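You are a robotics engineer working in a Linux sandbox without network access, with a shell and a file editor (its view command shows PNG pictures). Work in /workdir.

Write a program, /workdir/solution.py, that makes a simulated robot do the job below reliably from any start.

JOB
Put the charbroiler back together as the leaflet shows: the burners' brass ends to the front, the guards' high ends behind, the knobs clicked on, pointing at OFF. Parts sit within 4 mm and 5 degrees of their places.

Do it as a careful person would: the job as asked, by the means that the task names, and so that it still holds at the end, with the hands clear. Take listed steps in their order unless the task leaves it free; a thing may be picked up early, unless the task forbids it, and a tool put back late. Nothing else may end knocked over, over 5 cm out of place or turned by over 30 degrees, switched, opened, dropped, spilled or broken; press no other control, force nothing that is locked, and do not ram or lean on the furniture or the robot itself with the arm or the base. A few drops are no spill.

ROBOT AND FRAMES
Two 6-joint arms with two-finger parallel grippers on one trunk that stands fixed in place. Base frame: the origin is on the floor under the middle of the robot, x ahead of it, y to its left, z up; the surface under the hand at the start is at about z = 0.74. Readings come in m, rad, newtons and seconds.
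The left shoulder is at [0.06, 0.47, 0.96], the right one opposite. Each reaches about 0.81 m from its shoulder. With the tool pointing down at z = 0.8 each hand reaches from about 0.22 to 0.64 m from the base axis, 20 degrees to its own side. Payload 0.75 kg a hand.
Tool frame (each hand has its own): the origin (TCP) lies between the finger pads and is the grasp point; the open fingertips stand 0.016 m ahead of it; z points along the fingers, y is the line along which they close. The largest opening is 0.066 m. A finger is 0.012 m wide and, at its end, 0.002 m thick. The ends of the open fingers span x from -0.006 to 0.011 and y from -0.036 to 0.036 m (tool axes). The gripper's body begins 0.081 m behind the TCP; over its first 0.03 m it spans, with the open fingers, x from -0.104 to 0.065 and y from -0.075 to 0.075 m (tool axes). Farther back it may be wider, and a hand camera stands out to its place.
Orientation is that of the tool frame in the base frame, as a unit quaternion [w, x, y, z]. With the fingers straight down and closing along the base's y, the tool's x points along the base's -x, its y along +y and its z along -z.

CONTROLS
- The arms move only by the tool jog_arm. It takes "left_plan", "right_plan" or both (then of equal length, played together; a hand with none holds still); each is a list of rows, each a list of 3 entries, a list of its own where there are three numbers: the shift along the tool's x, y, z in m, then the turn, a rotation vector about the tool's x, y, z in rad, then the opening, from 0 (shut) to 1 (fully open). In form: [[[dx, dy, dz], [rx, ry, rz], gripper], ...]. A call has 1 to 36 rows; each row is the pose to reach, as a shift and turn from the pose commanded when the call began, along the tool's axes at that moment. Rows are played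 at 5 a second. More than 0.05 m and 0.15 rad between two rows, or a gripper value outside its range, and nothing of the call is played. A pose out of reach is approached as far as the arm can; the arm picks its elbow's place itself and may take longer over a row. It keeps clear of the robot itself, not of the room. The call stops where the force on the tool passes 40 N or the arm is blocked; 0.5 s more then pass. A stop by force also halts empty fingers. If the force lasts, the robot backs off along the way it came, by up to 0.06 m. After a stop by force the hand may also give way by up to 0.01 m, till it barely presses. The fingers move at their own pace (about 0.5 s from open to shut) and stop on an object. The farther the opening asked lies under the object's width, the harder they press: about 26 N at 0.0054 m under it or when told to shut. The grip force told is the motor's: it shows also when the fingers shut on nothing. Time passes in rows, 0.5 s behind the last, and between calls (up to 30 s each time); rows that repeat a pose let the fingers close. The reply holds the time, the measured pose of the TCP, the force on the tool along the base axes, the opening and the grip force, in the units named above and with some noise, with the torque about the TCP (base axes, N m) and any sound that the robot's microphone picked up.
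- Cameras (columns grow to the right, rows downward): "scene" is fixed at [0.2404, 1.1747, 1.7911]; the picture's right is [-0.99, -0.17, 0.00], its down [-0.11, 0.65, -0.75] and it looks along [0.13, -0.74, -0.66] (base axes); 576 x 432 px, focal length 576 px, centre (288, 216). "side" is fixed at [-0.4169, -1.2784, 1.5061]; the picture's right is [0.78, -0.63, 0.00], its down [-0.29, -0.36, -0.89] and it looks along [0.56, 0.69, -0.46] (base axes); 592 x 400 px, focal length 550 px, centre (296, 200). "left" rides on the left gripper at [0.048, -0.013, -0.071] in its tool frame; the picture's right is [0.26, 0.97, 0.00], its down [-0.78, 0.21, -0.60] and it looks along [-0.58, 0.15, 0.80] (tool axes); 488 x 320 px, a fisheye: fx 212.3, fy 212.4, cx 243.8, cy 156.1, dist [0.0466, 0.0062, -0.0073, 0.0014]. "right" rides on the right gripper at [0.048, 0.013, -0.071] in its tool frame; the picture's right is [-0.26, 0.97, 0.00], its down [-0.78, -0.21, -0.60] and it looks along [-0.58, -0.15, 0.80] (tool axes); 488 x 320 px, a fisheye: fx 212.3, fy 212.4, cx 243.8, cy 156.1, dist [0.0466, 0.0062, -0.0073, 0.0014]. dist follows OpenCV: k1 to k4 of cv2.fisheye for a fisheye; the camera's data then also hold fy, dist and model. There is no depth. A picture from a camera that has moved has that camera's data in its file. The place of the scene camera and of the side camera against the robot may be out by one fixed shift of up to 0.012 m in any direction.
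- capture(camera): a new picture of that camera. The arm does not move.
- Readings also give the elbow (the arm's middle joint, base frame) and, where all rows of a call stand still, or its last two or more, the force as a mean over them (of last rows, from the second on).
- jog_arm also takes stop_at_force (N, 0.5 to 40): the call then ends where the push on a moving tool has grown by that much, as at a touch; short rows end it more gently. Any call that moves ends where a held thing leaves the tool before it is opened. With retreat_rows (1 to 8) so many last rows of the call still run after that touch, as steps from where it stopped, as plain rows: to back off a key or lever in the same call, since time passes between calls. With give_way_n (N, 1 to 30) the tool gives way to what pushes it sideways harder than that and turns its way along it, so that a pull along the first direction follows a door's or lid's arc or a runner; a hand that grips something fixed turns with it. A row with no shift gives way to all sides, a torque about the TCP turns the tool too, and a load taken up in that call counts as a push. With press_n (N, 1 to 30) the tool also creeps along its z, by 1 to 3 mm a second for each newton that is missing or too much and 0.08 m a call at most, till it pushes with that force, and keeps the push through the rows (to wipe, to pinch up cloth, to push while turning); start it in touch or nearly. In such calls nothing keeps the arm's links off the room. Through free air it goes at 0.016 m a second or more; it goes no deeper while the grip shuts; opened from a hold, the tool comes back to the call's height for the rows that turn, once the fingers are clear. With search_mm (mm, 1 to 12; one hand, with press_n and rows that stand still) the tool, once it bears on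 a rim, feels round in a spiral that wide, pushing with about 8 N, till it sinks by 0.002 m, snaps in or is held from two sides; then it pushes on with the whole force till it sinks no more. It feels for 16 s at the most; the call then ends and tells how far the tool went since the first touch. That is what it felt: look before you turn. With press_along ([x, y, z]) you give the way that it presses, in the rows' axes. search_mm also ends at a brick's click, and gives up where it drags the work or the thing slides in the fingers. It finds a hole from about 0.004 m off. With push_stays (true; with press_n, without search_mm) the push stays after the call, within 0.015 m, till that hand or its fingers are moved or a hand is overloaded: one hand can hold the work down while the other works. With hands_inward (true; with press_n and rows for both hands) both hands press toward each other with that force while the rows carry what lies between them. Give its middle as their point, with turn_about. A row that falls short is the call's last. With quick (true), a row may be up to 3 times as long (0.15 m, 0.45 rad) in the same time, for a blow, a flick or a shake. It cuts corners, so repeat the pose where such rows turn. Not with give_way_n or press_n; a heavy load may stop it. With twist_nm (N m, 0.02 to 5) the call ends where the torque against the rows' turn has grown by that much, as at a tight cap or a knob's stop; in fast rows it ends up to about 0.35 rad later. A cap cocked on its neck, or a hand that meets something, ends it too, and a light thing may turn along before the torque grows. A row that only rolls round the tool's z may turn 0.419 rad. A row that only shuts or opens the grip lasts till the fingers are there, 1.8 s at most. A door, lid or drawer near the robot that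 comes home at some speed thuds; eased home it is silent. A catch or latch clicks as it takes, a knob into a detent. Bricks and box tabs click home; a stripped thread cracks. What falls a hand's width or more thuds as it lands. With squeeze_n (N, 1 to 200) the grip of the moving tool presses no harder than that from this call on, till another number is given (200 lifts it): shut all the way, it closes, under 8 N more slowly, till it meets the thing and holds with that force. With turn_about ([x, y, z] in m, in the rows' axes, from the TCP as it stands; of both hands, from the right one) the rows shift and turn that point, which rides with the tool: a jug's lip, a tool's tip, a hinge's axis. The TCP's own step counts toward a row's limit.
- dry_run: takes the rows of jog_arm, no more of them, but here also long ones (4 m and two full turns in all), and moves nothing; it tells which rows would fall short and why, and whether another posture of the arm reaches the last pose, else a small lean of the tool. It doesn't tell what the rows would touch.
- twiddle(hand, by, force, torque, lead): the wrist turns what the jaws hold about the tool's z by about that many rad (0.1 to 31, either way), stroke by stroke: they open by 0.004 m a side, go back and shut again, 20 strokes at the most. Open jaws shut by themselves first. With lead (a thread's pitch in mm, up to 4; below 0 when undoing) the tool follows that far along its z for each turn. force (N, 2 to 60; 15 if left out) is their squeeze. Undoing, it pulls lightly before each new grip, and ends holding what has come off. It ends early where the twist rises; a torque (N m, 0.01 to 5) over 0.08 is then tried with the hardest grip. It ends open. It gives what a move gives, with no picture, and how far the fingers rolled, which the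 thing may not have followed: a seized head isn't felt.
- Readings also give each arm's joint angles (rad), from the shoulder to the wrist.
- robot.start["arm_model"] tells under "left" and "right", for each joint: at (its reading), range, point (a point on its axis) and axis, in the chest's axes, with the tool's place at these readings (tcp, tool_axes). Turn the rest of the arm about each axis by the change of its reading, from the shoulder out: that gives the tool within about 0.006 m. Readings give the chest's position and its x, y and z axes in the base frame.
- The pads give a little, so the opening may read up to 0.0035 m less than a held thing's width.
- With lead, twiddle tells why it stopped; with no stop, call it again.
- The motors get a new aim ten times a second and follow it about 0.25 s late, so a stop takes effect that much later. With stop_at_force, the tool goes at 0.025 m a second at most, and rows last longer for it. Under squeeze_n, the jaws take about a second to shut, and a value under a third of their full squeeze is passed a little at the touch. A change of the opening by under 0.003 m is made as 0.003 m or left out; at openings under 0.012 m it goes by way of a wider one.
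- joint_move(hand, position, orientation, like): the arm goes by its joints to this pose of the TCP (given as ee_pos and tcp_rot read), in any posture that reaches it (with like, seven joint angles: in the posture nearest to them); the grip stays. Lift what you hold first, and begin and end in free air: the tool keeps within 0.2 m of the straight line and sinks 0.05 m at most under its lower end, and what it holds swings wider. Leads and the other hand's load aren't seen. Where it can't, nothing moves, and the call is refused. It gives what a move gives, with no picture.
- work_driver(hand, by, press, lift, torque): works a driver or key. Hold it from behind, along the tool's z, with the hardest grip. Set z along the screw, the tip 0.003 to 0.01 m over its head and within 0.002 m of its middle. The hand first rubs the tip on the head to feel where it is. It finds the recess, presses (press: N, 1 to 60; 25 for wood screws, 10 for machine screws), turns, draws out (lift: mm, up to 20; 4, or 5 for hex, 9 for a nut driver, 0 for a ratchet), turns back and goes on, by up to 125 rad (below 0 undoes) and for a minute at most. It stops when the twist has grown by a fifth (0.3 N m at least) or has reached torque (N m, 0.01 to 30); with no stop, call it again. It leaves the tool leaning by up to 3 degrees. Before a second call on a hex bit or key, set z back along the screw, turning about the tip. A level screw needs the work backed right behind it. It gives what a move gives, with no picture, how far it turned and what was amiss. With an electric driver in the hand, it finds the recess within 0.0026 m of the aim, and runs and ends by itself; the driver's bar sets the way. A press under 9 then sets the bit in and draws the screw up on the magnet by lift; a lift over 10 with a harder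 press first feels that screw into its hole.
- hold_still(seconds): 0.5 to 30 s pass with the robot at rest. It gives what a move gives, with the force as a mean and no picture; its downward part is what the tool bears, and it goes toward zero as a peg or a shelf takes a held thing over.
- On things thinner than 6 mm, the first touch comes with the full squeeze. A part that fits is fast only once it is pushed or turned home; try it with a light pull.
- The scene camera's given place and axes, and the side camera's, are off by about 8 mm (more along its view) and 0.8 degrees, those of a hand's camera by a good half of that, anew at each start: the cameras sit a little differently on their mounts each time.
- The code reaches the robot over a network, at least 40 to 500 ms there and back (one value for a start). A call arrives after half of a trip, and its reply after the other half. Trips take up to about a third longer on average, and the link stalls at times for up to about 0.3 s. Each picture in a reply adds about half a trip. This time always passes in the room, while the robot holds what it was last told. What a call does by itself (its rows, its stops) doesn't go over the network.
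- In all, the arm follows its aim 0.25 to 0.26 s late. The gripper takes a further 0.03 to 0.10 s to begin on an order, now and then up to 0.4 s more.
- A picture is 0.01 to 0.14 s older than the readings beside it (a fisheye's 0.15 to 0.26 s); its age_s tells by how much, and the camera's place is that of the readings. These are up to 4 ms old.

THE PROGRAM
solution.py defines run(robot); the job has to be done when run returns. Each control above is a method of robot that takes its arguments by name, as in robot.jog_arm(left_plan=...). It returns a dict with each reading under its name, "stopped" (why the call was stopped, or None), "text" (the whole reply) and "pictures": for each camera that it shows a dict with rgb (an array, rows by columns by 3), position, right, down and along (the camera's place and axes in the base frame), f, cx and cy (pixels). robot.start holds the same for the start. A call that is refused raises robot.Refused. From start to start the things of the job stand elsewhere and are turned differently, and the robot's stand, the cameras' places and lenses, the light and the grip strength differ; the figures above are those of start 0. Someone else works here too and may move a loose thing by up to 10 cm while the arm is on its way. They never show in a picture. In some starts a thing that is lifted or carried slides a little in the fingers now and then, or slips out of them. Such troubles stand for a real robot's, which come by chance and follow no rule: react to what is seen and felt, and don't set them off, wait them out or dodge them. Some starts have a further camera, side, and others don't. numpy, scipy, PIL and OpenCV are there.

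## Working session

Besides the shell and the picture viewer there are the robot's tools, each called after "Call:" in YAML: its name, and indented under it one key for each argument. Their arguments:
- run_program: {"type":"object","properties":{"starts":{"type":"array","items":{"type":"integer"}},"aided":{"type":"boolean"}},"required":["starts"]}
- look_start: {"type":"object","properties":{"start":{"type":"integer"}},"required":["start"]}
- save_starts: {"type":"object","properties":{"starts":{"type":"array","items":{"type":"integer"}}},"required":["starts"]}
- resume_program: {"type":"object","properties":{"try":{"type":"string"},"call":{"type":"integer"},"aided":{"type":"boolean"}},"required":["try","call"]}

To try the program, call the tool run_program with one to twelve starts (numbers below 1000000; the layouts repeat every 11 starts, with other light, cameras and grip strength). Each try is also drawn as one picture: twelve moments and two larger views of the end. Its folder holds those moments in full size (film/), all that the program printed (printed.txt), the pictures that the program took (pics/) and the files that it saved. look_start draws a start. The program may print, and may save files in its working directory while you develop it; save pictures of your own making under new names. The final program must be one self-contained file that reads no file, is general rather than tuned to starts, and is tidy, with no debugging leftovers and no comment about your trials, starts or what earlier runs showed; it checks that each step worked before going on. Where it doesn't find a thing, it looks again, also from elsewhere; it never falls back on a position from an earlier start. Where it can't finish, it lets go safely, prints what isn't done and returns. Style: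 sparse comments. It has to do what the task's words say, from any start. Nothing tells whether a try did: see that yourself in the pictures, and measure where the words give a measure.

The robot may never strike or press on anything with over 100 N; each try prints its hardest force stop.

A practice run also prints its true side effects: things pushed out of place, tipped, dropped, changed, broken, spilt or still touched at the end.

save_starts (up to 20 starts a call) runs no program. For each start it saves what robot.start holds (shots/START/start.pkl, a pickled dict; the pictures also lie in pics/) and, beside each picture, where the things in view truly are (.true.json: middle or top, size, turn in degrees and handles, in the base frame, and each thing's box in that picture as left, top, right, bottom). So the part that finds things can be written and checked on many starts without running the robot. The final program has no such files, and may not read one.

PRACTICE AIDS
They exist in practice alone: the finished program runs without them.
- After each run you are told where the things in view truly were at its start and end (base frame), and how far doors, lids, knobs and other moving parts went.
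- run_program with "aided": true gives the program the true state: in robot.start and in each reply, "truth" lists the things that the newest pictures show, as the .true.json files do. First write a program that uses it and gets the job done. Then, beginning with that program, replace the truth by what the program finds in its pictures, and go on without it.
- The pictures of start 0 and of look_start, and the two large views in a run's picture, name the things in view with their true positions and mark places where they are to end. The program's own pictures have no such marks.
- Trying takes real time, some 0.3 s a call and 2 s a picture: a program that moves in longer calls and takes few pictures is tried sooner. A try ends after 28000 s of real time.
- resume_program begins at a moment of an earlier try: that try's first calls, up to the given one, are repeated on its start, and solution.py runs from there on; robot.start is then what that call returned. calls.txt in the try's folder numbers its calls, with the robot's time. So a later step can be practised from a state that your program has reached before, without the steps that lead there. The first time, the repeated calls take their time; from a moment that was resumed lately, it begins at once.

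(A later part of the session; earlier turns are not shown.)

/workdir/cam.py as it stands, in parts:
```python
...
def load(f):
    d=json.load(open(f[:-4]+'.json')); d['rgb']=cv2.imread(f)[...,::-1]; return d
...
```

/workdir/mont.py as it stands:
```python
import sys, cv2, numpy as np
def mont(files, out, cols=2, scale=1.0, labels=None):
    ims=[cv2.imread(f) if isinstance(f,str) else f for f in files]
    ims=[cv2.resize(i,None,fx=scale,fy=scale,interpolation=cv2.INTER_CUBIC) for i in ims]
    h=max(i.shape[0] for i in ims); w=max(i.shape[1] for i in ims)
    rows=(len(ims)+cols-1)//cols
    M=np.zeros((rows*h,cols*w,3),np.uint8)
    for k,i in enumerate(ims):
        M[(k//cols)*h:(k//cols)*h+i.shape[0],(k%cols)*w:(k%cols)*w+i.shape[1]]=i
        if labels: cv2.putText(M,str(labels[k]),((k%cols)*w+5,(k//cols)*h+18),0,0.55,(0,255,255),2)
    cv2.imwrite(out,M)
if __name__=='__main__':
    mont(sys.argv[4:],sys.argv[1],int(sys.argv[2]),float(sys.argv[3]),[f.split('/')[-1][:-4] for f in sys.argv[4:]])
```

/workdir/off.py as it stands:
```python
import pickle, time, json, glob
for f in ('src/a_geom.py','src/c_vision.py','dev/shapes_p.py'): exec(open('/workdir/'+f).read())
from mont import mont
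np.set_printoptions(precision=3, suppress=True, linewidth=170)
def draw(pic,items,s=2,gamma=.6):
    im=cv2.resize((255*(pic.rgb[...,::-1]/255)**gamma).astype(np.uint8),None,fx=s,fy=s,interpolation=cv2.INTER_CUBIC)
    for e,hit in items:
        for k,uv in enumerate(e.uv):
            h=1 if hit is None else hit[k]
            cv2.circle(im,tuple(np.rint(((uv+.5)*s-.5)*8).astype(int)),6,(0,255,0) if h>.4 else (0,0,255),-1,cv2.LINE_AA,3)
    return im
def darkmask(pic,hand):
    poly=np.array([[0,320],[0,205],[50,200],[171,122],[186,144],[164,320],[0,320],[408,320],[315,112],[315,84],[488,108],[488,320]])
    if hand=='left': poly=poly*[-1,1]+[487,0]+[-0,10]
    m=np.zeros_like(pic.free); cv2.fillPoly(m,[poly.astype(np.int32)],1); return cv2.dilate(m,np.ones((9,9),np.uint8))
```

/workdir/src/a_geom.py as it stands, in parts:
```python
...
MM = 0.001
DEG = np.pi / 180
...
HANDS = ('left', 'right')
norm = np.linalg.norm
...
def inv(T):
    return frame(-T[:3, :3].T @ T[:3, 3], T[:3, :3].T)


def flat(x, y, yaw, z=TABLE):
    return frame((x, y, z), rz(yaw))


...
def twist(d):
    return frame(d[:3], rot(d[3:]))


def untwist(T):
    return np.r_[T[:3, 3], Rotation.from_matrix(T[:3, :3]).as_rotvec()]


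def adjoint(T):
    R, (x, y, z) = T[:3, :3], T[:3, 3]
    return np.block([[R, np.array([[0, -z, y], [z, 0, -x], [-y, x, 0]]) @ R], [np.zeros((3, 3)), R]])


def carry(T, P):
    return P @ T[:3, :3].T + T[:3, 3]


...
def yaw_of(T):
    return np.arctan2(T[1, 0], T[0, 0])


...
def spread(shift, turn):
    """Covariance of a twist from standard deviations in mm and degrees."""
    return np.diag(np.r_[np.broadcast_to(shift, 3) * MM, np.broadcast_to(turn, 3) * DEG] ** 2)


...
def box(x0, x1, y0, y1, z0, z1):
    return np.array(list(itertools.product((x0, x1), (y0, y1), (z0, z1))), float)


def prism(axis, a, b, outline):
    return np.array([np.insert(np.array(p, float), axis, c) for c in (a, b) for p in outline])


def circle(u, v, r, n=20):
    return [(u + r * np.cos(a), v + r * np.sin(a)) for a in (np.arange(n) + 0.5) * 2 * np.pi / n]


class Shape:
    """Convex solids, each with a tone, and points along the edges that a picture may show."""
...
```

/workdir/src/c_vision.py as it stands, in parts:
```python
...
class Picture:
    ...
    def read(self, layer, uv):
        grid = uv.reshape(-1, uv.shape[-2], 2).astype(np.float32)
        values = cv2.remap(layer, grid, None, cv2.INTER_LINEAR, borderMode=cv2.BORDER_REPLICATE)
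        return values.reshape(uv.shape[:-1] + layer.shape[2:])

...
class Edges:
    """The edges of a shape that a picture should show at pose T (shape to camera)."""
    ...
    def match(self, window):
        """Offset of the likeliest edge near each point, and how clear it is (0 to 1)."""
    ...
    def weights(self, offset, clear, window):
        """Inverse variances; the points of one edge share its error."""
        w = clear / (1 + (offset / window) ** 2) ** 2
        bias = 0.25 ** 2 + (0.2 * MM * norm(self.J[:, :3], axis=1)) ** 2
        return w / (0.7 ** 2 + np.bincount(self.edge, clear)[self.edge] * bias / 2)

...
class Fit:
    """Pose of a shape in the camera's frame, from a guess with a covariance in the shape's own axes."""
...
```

View /workdir/view/a.png

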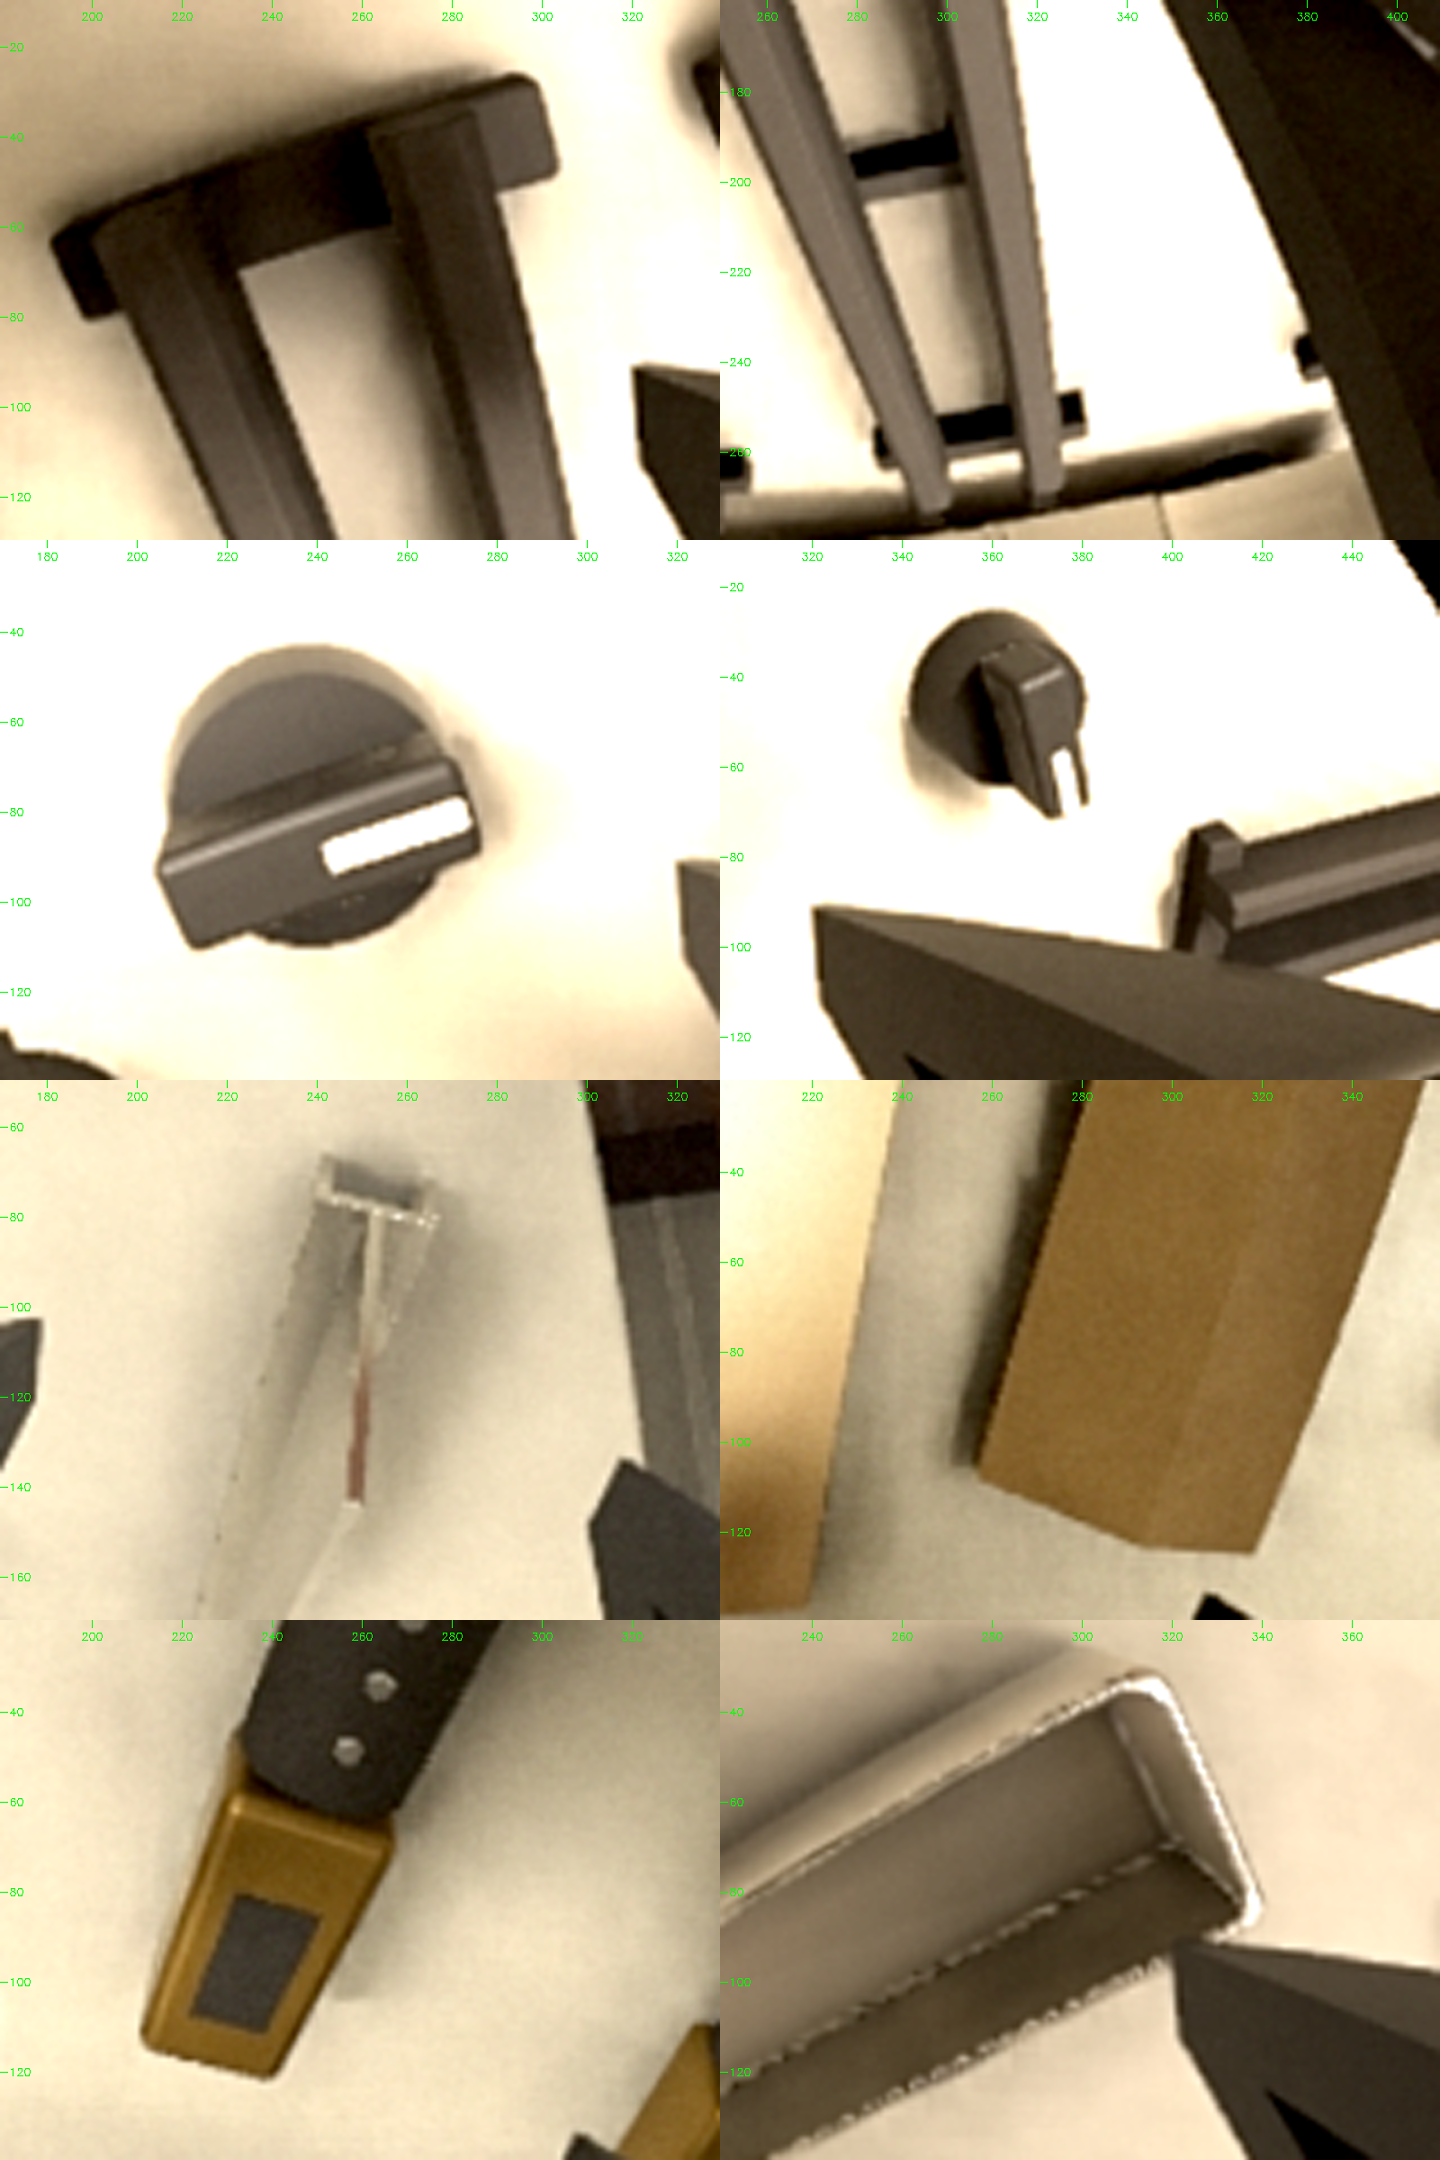

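```bash
cd /workdir; cat > dev/shapes_p.py <<'E'
DIM = dict(w=150., wo=165., wb=165., x1=82., x2=102., x3=113., x4=124., x5=135., x6=140., zf=37., z1=54., z2=85., z3=120., z4=132., zs=163., zb=236., z0=20., xp0=258., xp1=188., xk=141., kw=102., zp=84., zk=64., xs=230., sp=100., zst=94., rs=3.5, zfp=108.,
    p1a=14., p1b=20., p1x=83., p1z=64., p2a=28., p2b=34., p2x=103., p2z=93., pit=100., sz=170.,
    bb=-56., be=84., br=11., bw=12., bh=24., bmx0=-90., bmx1=-66., bmy=6.,
    rw=26., rs1=13., rh=26.5, rt=1.5,
    gw=29., gc=12., gz=10., gi=9.5, go=20.5, gs=21., gh=24., gm=4., gmz=16., gmb=8., gb=7., gt=3.,
    uw=12., uh=14., ut=1.5, ul=28., ux=10., uH=82., uk=2.,
    tw=22., th=40., tt=2., tf=2., tl=100., tc=2.,
    kr=18.5, kr2=17.5, kz=12., kl=17., kt=5., kh=30.5, km=2., kx=2., kx2=16.)
def defs(d):
    g = type('D', (), d); S = {}
    body = [box(-g.x1, g.x1, -g.w, g.w, g.z0, g.zf), box(g.x5, g.x6, -g.wb, g.wb, g.z0, g.zb), box(-g.xk, -g.x5, -g.wo, g.wo, g.z0, g.zfp),
            box(-g.xp0, -g.xp1, -g.wo, g.wo, g.z0, g.zp), box(-g.xp1, -g.xk, -g.wo, g.wo, g.z0, g.zk)]
    for s in (-1, 1):
        body += [box(-g.x5, g.x5, s*g.w, s*g.wo, g.z0, g.zs), box(-g.xp1, -g.xk, s*g.kw, s*g.wo, g.zk, g.zp), box(-g.xk, -g.x5, s*g.w, s*g.wo, g.zfp, g.sz)]
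        body += [box(s*a, s*b, -g.w, g.w, g.z0, z) for a, b, z in ((g.x1, g.x2, g.z1), (g.x2, g.x3, g.z2), (g.x3, g.x4, g.z3), (g.x4, g.x5, g.z4))]
        for y in (-g.pit, 0, g.pit):
            for t in (-1, 1):
                body += [box(s*g.p1x, s*g.x2, y+t*g.p1a, y+t*g.p1b, g.z1, g.p1z), box(s*g.p2x, s*g.x3, y+t*g.p2a, y+t*g.p2b, g.z2, g.p2z)]
    body += [prism(2, g.zp, g.zst, circle(-g.xs, y, g.rs, 16)) for y in (-g.sp, 0, g.sp)]
    S['body'] = ([(v, 'steel') for v in body], [])
    rect = lambda x0, x1, y, z: np.array([[x0, -y, z], [x1, -y, z], [x1, y, z], [x0, y, z]])
    S['burner'] = ([(box(-100, g.bb, -g.bw, g.bw, 0, g.bh), 'brass'), (box(g.be, 100, -g.bw, g.bw, 0, g.bh), 'iron'), (prism(0, g.bb, g.be, circle(0, 12, g.br)), 'iron')], [(rect(g.bmx0, g.bmx1, g.bmy, g.bh), 'iron')])
    S['radiant'] = ([(prism(0, -111, 111, [(0, g.rh), (-g.rw, g.rs1), (-g.rw, 0), (g.rw, 0), (g.rw, g.rs1)]), 'copper')], [])
    m = (g.gi+g.go)/2
    S['grate'] = ([(v, 'iron') for s in (-1, 1) for v in (prism(0, -122, 122, [(s*g.gi, g.gb), (s*g.go, g.gb), (s*g.go, g.gs), (s*(m+g.gt), g.gh), (s*(m-g.gt), g.gh), (s*g.gi, g.gs)]), box(s*(122-g.gc), s*122, -g.gw, g.gw, 0, g.gz))]+[(box(-g.gm, g.gm, -g.gi, g.gi, g.gmb, g.gmz), 'iron')], [])
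    S['guard'] = ([(box(-133.5, 133.5, s*g.uw, s*(g.uw-g.uk), 0, g.uh-g.uk), 'steel') for s in (-1, 1)]+[(box(-133.5, 133.5, -g.uw, g.uw, g.uh-g.uk, g.uh), 'steel'), (prism(1, -g.ut, g.ut, [(-133.5, g.uh), (133.5, g.uh), (133.5, g.uH), (g.ux, g.uH), (-133.5, g.ul)]), 'steel')], [])
    S['trough'] = ([(v, 'steel') for s in (-1, 1) for v in (box(-g.tl+g.tt, g.tl-g.tt, s*g.tw, s*(g.tw-g.tt), 0, g.th), box(s*g.tl, s*(g.tl-g.tt), -g.tw+g.tt, g.tw-g.tt, 0, g.th))]+[(box(-g.tl+g.tt, g.tl-g.tt, -g.tw+g.tt, g.tw-g.tt, 0, g.tf), 'steel')], [])
    S['knob'] = ([(np.vstack([prism(2, 0, 0, circle(0, 0, g.kr, 24))[:24], prism(2, g.kz, g.kz, circle(0, 0, g.kr2, 24))[:24]]), 'iron'), (box(-g.kl, g.kl, -g.kt, g.kt, g.kz, g.kh), 'iron')], [(rect(g.kx, g.kx2, g.km, g.kh), 'white')])
    return S
E
cat >> off.py <<'E'
KIND={'tube burner':'burner','flame radiant':'radiant','cast iron grate':'grate','splash guard':'guard','grease trough':'trough','gas knob':'knob'}
def tpose(t):
    k=KIND[t['name']]; return k,flat(t['centre'][0],t['centre'][1],(t['yaw']+(0 if k=='trough' else 90))*DEG,t['foot_top_z'][0])
def truth(n):
    seen={}
    for f in glob.glob('/workdir/shots/%d/pics/*.true.json'%n):
        for t in json.load(open(f))['things']: seen[tuple(t['centre'])]=t
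    return [tpose(t) for t in seen.values() if t['name'] in KIND]
def views(run):
    st,log=pickle.load(open('/workdir/runs/%s/log.pkl'%run,'rb')); last=st; out=[]
    for e in log:
        if e[0]=='go': last=e[4]
        elif e[1] in HANDS: out.append((e[1],e[4]['pictures'][e[1]],last))
    return out
E
cat > ba1.py <<'E'
exec(open('off.py').read())
SHP={k:Shape(*v) for k,v in defs(DIM).items()}
b=pickle.load(open('ba0.pkl','rb'))
objs=[('body',flat(*b['body']))]+truth(0)
D=defs(DIM)
scene=Shape([(carry(T,v*MM)/MM,t) for k,T in objs for v,t in D[k][0]],step=4*MM)
V=[v for v in views('004_start0') if v[0]=='right']+views('005_start0')
out=[];ims=[]
for n,(h,d,r) in enumerate(V):
    if r[h+'_gripper_width']<.06: continue
    pic=Picture(d); pic.free[darkmask(pic,h)>0]=0
    T=inv(pic.pose); A=adjoint(pic.pose); t=time.time()
    f=Fit(pic,scene,T,A@spread(7,2.2)@A.T,backlit=True,tries=20000,runs=3)
    f=Fit(pic,scene,f.pose,A@spread(2,.5)@A.T,backlit=True)
    print(n,h,'%.1fs'%(time.time()-t),f.count,'%.2f'%f.support,(untwist(inv(pic.pose)@inv(f.pose))*[1e3,1e3,1e3,57,57,57]).round(1))
    out.append((h,d,r,inv(f.pose),f.support))
pickle.dump((objs,out),open('ba1.pkl','wb'))
E
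python ba1.py
```

```text
0 right 1.0s 1704 0.43 [ 3.8  6.9  2.7 -0.7 -0.1  4.8]
1 right 0.9s 1301 0.47 [-3.2  8.   2.1 -1.4  1.2  4.5]
2 right 1.1s 1669 0.41 [-2.3  4.6  2.6  0.5 -4.1  1.7]
3 right 0.9s 1524 0.46 [-3.5  7.4  4.1  1.  -3.9  1.2]
4 right 1.1s 1625 0.49 [-3.1  6.2  5.6  0.4 -3.9  1. ]
5 right 1.1s 1554 0.45 [-2.1  8.9  5.5  1.6 -3.8  1.1]
6 right 1.3s 1893 0.45 [-2.2  3.5  3.7  0.6 -4.1  1.8]
7 right 1.4s 2204 0.45 [ 0.8  8.2  7.7 -2.1 -2.8  2.6]
8 right 1.3s 2234 0.48 [-0.1  3.3  4.3  2.3 -1.1  4.1]
9 right 1.3s 2031 0.48 [ 2.3  1.6  4.3  2.2 -1.7  3.8]
10 right 0.9s 1226 0.46 [-0.3 12.2  2.2 -1.8 -1.8  4.4]
11 right 1.3s 2873 0.43 [ 1.   4.5  0.5 -0.8  0.5  5. ]
12 right 1.2s 1756 0.41 [ 6.3  5.4  1.4 -0.1 -0.   5.5]
13 right 1.2s 1759 0.38 [ 5.2  3.1  4.  -0.3  0.2  4.8]
14 right 1.2s 1540 0.42 [ 4.9  1.9 -1.1  0.   0.2  5.2]
15 right 1.0s 1368 0.49 [ 1.3  7.9  6.8 -2.4 -2.3  2.7]
16 right 0.7s 746 0.45 [-0.9 -5.7  0.7 -3.6 -4.9  1.8]
17 right 0.6s 1016 0.47 [-4.9  1.9  2.  -0.9 -3.7  1.7]
18 right 1.2s 1703 0.53 [ 0.6  8.5  5.  -2.4 -1.9  2.7]
19 right 1.5s 2397 0.50 [ 0.6  8.1  6.7 -2.3 -2.6  1.7]
20 right 2.0s 3383 0.45 [ 6.3  8.3  7.9  0.7 -0.1  4.2]
21 right 1.1s 1201 0.42 [ 4.  -1.6 10.9 -0.7 -4.9  1.9]
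22 right 1.0s 1031 0.43 [ 4.7  8.1  1.8 -0.9 -4.9  2.8]
23 right 1.2s 2027 0.49 [ 0.6 -0.8  7.4 -2.3 -1.1  4.1]
24 right 0.8s 932 0.52 [-1.  -1.8  7.6 -2.7 -2.1  3.4]
25 right 1.1s 1471 0.53 [ 0.3 -1.3  7.4 -2.4 -1.4  4. ]
26 right 0.9s 1259 0.44 [ 3.6 -4.4  5.3 -2.3 -4.1  2. ]
27 right 1.1s 1065 0.45 [ 5.7 -4.5  2.8 -0.5 -4.5  1.5]
28 right 1.0s 1463 0.55 [-0.3  2.5  6.3  1.2 -0.7  4.4]
29 right 1.0s 1338 0.42 [-2.3  6.   6.9  1.1 -3.2  2.2]
30 right 0.6s 480 0.54 [-1.7 -1.8  7.7 -2.8 -2.5  3. ]
31 right 1.0s 1228 0.41 [ 3.8 -5.8  5.4 -1.6 -4.2  1.9]
32 right 0.8s 1086 0.42 [ 5.7 -6.4  3.4 -0.  -4.2  1.8]
33 right 0.4s 199 0.48 [-1.7  4.4  8.8 -0.7  0.3  5. ]
34 right 0.6s 671 0.53 [ 3.7  5.3  9.   1.3 -1.   4.3]
35 right 0.3s 214 0.36 [-5.8  4.6  8.6 -1.5 -0.7  4.3]
36 right 0.8s 1062 0.50 [-0.4 -4.1  3.5 -0.8 -4.3  1.7]
37 right 0.5s 437 0.48 [-4.5 12.2 -2.5  0.  -2.4  3. ]
38 right 0.5s 376 0.40 [-8.1  9.2 -0.6 -1.1 -2.3  3.1]
39 right 0.5s 447 0.44 [-3.5  9.1  1.3  0.1 -0.   4.1]
40 right 0.7s 955 0.44 [ 1.5 -2.6  4.2 -1.2 -4.1  1.5]
41 right 0.4s 342 0.56 [-0.8  4.6  1.8 -0.9  0.7  4.9]
42 right 1.3s 1873 0.52 [-6.   1.9 10.8 -1.8 -0.3  3.6]
48 left 0.8s 1121 0.52 [ 5.3 -6.6 -5.1 -3.7 -2.5  2.9]
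49 left 0.7s 798 0.46 [ -4.9  -6.9 -10.   -2.9  -2.3   3.2]
50 left 0.8s 828 0.50 [ 1.6 -3.  -7.2 -2.3 -2.2  3.4]
51 left 0.9s 1002 0.49 [ 0.4  7.6 -3.5 -0.1 -0.   3.6]
52 left 0.9s 835 0.43 [-1.3  2.6 -1.2 -0.  -1.3  3.4]
53 left 0.7s 630 0.48 [ 9.1 -2.2 -4.6 -0.6 -4.9  1.5]
54 left 0.8s 949 0.56 [ 8.7 -3.7 -6.8 -1.1 -4.5  0.8]
55 left 0.5s 422 0.47 [ 3.4  5.9 -9.1  2.9 -1.8  2.6]
56 left 0.6s 822 0.65 [-0.9 -6.8 -7.6 -3.8 -0.3  2.9]
57 left 0.6s 673 0.65 [-1.1 -5.2 -7.9 -3.3 -1.   3.6]
58 left 0.8s 978 0.49 [ 0.1 -1.5 -6.2  0.9 -0.9  3.7]
59 left 0.8s 754 0.58 [ 0.3  4.7 -5.7  1.3  0.3  4. ]
60 left 0.6s 617 0.64 [-2.2 -3.1 -6.7 -2.  -0.8  4.3]
61 left 0.8s 839 0.51 [ 8.2 -6.4 -5.6 -2.6 -3.7  1.7]
62 left 1.3s 1379 0.50 [ 3.9  2.2 -8.3  1.2 -0.5  3.6]
63 left 0.7s 687 0.59 [ 7.3 -4.3 -6.3 -2.5 -4.   0.9]
64 left 0.4s 322 0.61 [ 3.7 -5.2 -9.6 -2.6 -3.6  2. ]
65 left 1.0s 1247 0.49 [-0.8 -2.  -6.7  2.  -1.4  2.7]
66 left 0.8s 966 0.49 [ 1.3 -4.9 -7.1  1.4 -2.5  2.6]
67 left 0.6s 874 0.52 [ 3.2 -2.  -8.1 -2.5 -1.2  3.7]
68 left 0.8s 898 0.62 [ 3.5 -5.3 -5.7 -3.2 -0.8  3.7]
69 left 0.7s 909 0.51 [ 8.9 -0.1 -8.8  0.2 -4.   0.8]
70 left 0.5s 372 0.53 [ -2.3  -3.7 -12.6   0.6  -0.7   4.4]
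71 left 0.5s 355 0.56 [ 1.1 -2.2 -8.5 -2.8 -2.1  2.2]
72 left 0.7s 654 0.60 [ 1.  -1.8 -8.1 -1.9 -0.5  4.1]
73 left 1.1s 1508 0.45 [ 2.6  3.9 -2.9  1.7 -1.1  3.3]
74 left 1.1s 1510 0.46 [ 2.6  4.4 -3.   1.7 -1.1  3.3]
75 left 1.2s 1496 0.46 [ 3.3  4.5 -2.8  1.7 -1.1  3.2]
76 left 0.9s 1504 0.45 [ 2.7  4.1 -2.7  1.7 -1.1  3.3]
77 left 0.9s 1521 0.45 [ 3.9  4.9 -2.7  1.8 -1.2  3.3]
```

```bash
cd /workdir; cat > ba2.py <<'E'
exec(open('off.py').read())
import sys,os
objs,V=pickle.load(open('ba1.pkl','rb'))
objs.append(('knob',None))
dim=dict(DIM); names=list(dim)
cams=[v[3] for v in V]; truthT=[T for k,T in objs[:-1]]; objs=objs[:-1]; poses=[T for k,T in objs]
if os.path.exists('ba2.pkl') and len(sys.argv)>2:
    d0,cams,poses=pickle.load(open('ba2.pkl','rb')); dim.update({k:v for k,v in d0.items() if k in dim and k not in sys.argv[3:]})
pics=[]
for h,d,r,_,_ in V:
    p=Picture(d); p.free[darkmask(p,h)>0]=0; pics.append(p)
corn=lambda D:{k:np.vstack([v for v,_ in s]+[m[0] for m in mk])*MM for k,(s,mk) in D.items()}
nd,no,nc=len(names),len(objs),len(V)
PL=np.eye(6)[:,[0,1,5]]
for it in range(int(sys.argv[1])):
    window=[2.,1.6,1.3,1.][min(it,3)] if len(sys.argv)<3 else (1.5 if it==0 else 1.)
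    S={k:Shape(*v) for k,v in defs(dim).items()}
    c0=corn(defs(dim)); dC={k:[] for k in c0}
    for n in names:
        c1=corn(defs({**dim,n:dim[n]+.01}))
        for k in c0: dC[k].append((c1[k]-c0[k])/.01)
    dC={k:np.array(v) for k,v in dC.items()}
    N=nd+3*no+6*nc; H=np.zeros((N,N)); g=np.zeros(N); ES=[]; tot=[0,0]
    for c,pic in enumerate(pics):
        Ci=inv(cams[c]); es=[]
        for o,(k,_) in enumerate(objs):
            T=Ci@poses[o]
            if k!='body' and (norm(T[:3,3])>.42 or T[2,3]<0): continue
            others=[(S[kk],Ci@poses[j]) for j,(kk,_) in enumerate(objs) if j!=o and (kk=='body' or norm(poses[j][:3,3]-poses[o][:3,3])<.2)]
            e=Edges(pic,S[k],T,others,True)
            if len(e)<10: continue
            off,clear=e.match(window); w=e.weights(off,clear,window); s=S[k]; i=e.index
            dP=dC[k][:,s.ends[0][i]]*(1-s.share[i])[:,None]+dC[k][:,s.ends[1][i]]*s.share[i][:,None]
            J=np.c_[np.einsum('dnk,nk->nd',dP,e.J[:,:3]),e.J@PL,-e.J@adjoint(inv(T))]
            ix=np.r_[np.arange(nd),nd+3*o+np.arange(3),nd+3*no+6*c+np.arange(6)]
            H[np.ix_(ix,ix)]+=J.T@(J*w[:,None]); g[ix]+=J.T@(w*off)
            hit=clear*np.exp(-.5*(off/.8)**2); es.append((e,hit)); tot[0]+=hit.sum(); tot[1]+=len(hit)
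        ES.append(es)
        j=nd+3*no+6*c; H[j:j+6,j:j+6]+=np.linalg.inv(spread(3,1))
    for j,n in enumerate(names): H[j,j]+=1/3**2; g[j]+=(DIM[n]-dim[n])/3**2
    for o in range(no):
        W=np.diag(1/np.array([.4*MM,.4*MM,.35*DEG])**2)*(1e-3 if o==0 else 1); j=nd+3*o
        H[j:j+3,j:j+3]+=W; g[j:j+3]+=W@(untwist(inv(poses[o])@truthT[o])@PL)
    C=np.linalg.inv(H); x=C@g
    for j,n in enumerate(names): dim[n]+=x[j]*(1.5 if it<int(sys.argv[1])-1 and abs(x[j])<1 else 1)
    poses=[T@twist(PL@x[nd+3*o:nd+3*o+3]) for o,T in enumerate(poses)]
    cams=[T@twist(x[nd+3*no+6*c:][:6]) for c,T in enumerate(cams)]
    print(it,'support %.3f'%(tot[0]/tot[1]),'max dim step %.2f'%abs(x[:nd]).max(),flush=True)
print(' '.join('%s=%.1f(%.1f)'%(n,dim[n],C[j,j]**.5) for j,n in enumerate(names)))
print('body',poses[0][:2,3],yaw_of(poses[0])/DEG)
print(np.array([untwist(inv(t)@p)@PL*[1e3,1e3,57] for t,p in zip(truthT,poses)]).T.round(1))
pickle.dump((dim,cams,poses),open('ba2.pkl','wb'))
for c,pic in enumerate(pics): cv2.imwrite('view/ba_%d.png'%c,draw(pic,ES[c]))
E
time python ba2.py 9; python mont.py view/a.png 2 1 view/ba_{0,12,18,21,26,36}.png;  python mont.py view/b.png 2 1 view/ba_{33,41,43,47,52,60}.png
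```

```text
0 support 0.478 max dim step 4.95
1 support 0.538 max dim step 4.41
2 support 0.570 max dim step 2.86
3 support 0.591 max dim step 1.48
4 support 0.602 max dim step 1.07
5 support 0.609 max dim step 0.83
6 support 0.614 max dim step 0.38
7 support 0.617 max dim step 0.49
8 support 0.621 max dim step 0.68
w=151.3(0.1) wo=166.5(0.1) wb=166.7(0.2) x1=85.6(0.1) x2=102.0(0.1) x3=113.2(0.1) x4=124.0(0.1) x5=135.4(0.1) x6=136.3(0.2) zf=29.9(0.2) z1=49.3(0.2) z2=81.7(0.2) z3=115.7(0.1) z4=127.9(0.1) zs=157.8(0.1) zb=230.1(0.2) z0=12.5(0.1) xp0=260.9(0.1) xp1=191.4(0.1) xk=141.1(0.1) kw=102.6(0.1) zp=79.7(0.1) zk=59.8(0.2) xs=232.4(0.1) sp=100.5(0.1) zst=90.4(0.1) rs=3.5(0.0) zfp=100.0(0.2) p1a=13.8(0.1) p1b=21.0(0.1) p1x=86.3(0.1) p1z=58.9(0.2) p2a=27.8(0.1) p2b=35.4(0.1) p2x=103.7(0.1) p2z=87.6(0.2) pit=100.6(0.1) sz=169.9(0.2) bb=-51.2(0.1) be=80.9(0.1) br=11.7(0.0) bw=11.3(0.0) bh=23.0(0.1) bmx0=-88.7(0.2) bmx1=-64.4(0.2) bmy=6.1(0.1) rw=26.1(0.0) rs1=11.4(0.1) rh=26.9(0.1) rt=1.5(3.0) gw=28.8(0.0) gc=11.1(0.1) gz=10.0(0.1) gi=9.8(0.0) go=20.3(0.0) gs=20.6(0.1) gh=23.4(0.1) gm=3.7(0.1) gmz=9.7(0.2) gmb=1.1(0.2) gb=2.0(0.1) gt=3.7(0.0) uw=12.0(0.1) uh=15.4(0.1) ut=1.1(0.0) ul=34.3(0.2) ux=27.0(0.6) uH=82.1(0.1) uk=1.9(0.3) tw=21.1(0.1) th=40.2(0.1) tt=1.1(0.1) tf=3.1(0.3) tl=98.4(0.3) tc=2.0(3.0) kr=18.8(0.0) kr2=17.0(0.0) kz=14.9(0.1) kl=16.4(0.1) kt=5.4(0.0) kh=30.6(0.1) km=1.6(0.1) kx=0.9(0.1) kx2=15.6(0.2)
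body [ 0.52 -0.12] -0.03846833613618386
[[-3.4 -0.4  0.8 -0.   0.7 -0.4  0.1 -0.2 -0.1 -0.3 -0.1 -0.3  0.2  0.1  0.5  0.5 -0.2]
 [ 0.7 -0.1 -0.1  0.1 -0.  -0.  -0.2  0.6  0.4 -0.3 -0.6  0.5  0.4 -0.5 -0.1 -0.4 -0.8]
 [-0.1 -0.1  0.2 -0.4 -0.3  0.3  0.1 -0.2  0.1  0.4  0.3 -0.   0.1 -0.6  0.2 -0.4  0. ]]
real	0m46.963s
user	1m21.461s
sys	0m1.868s
```

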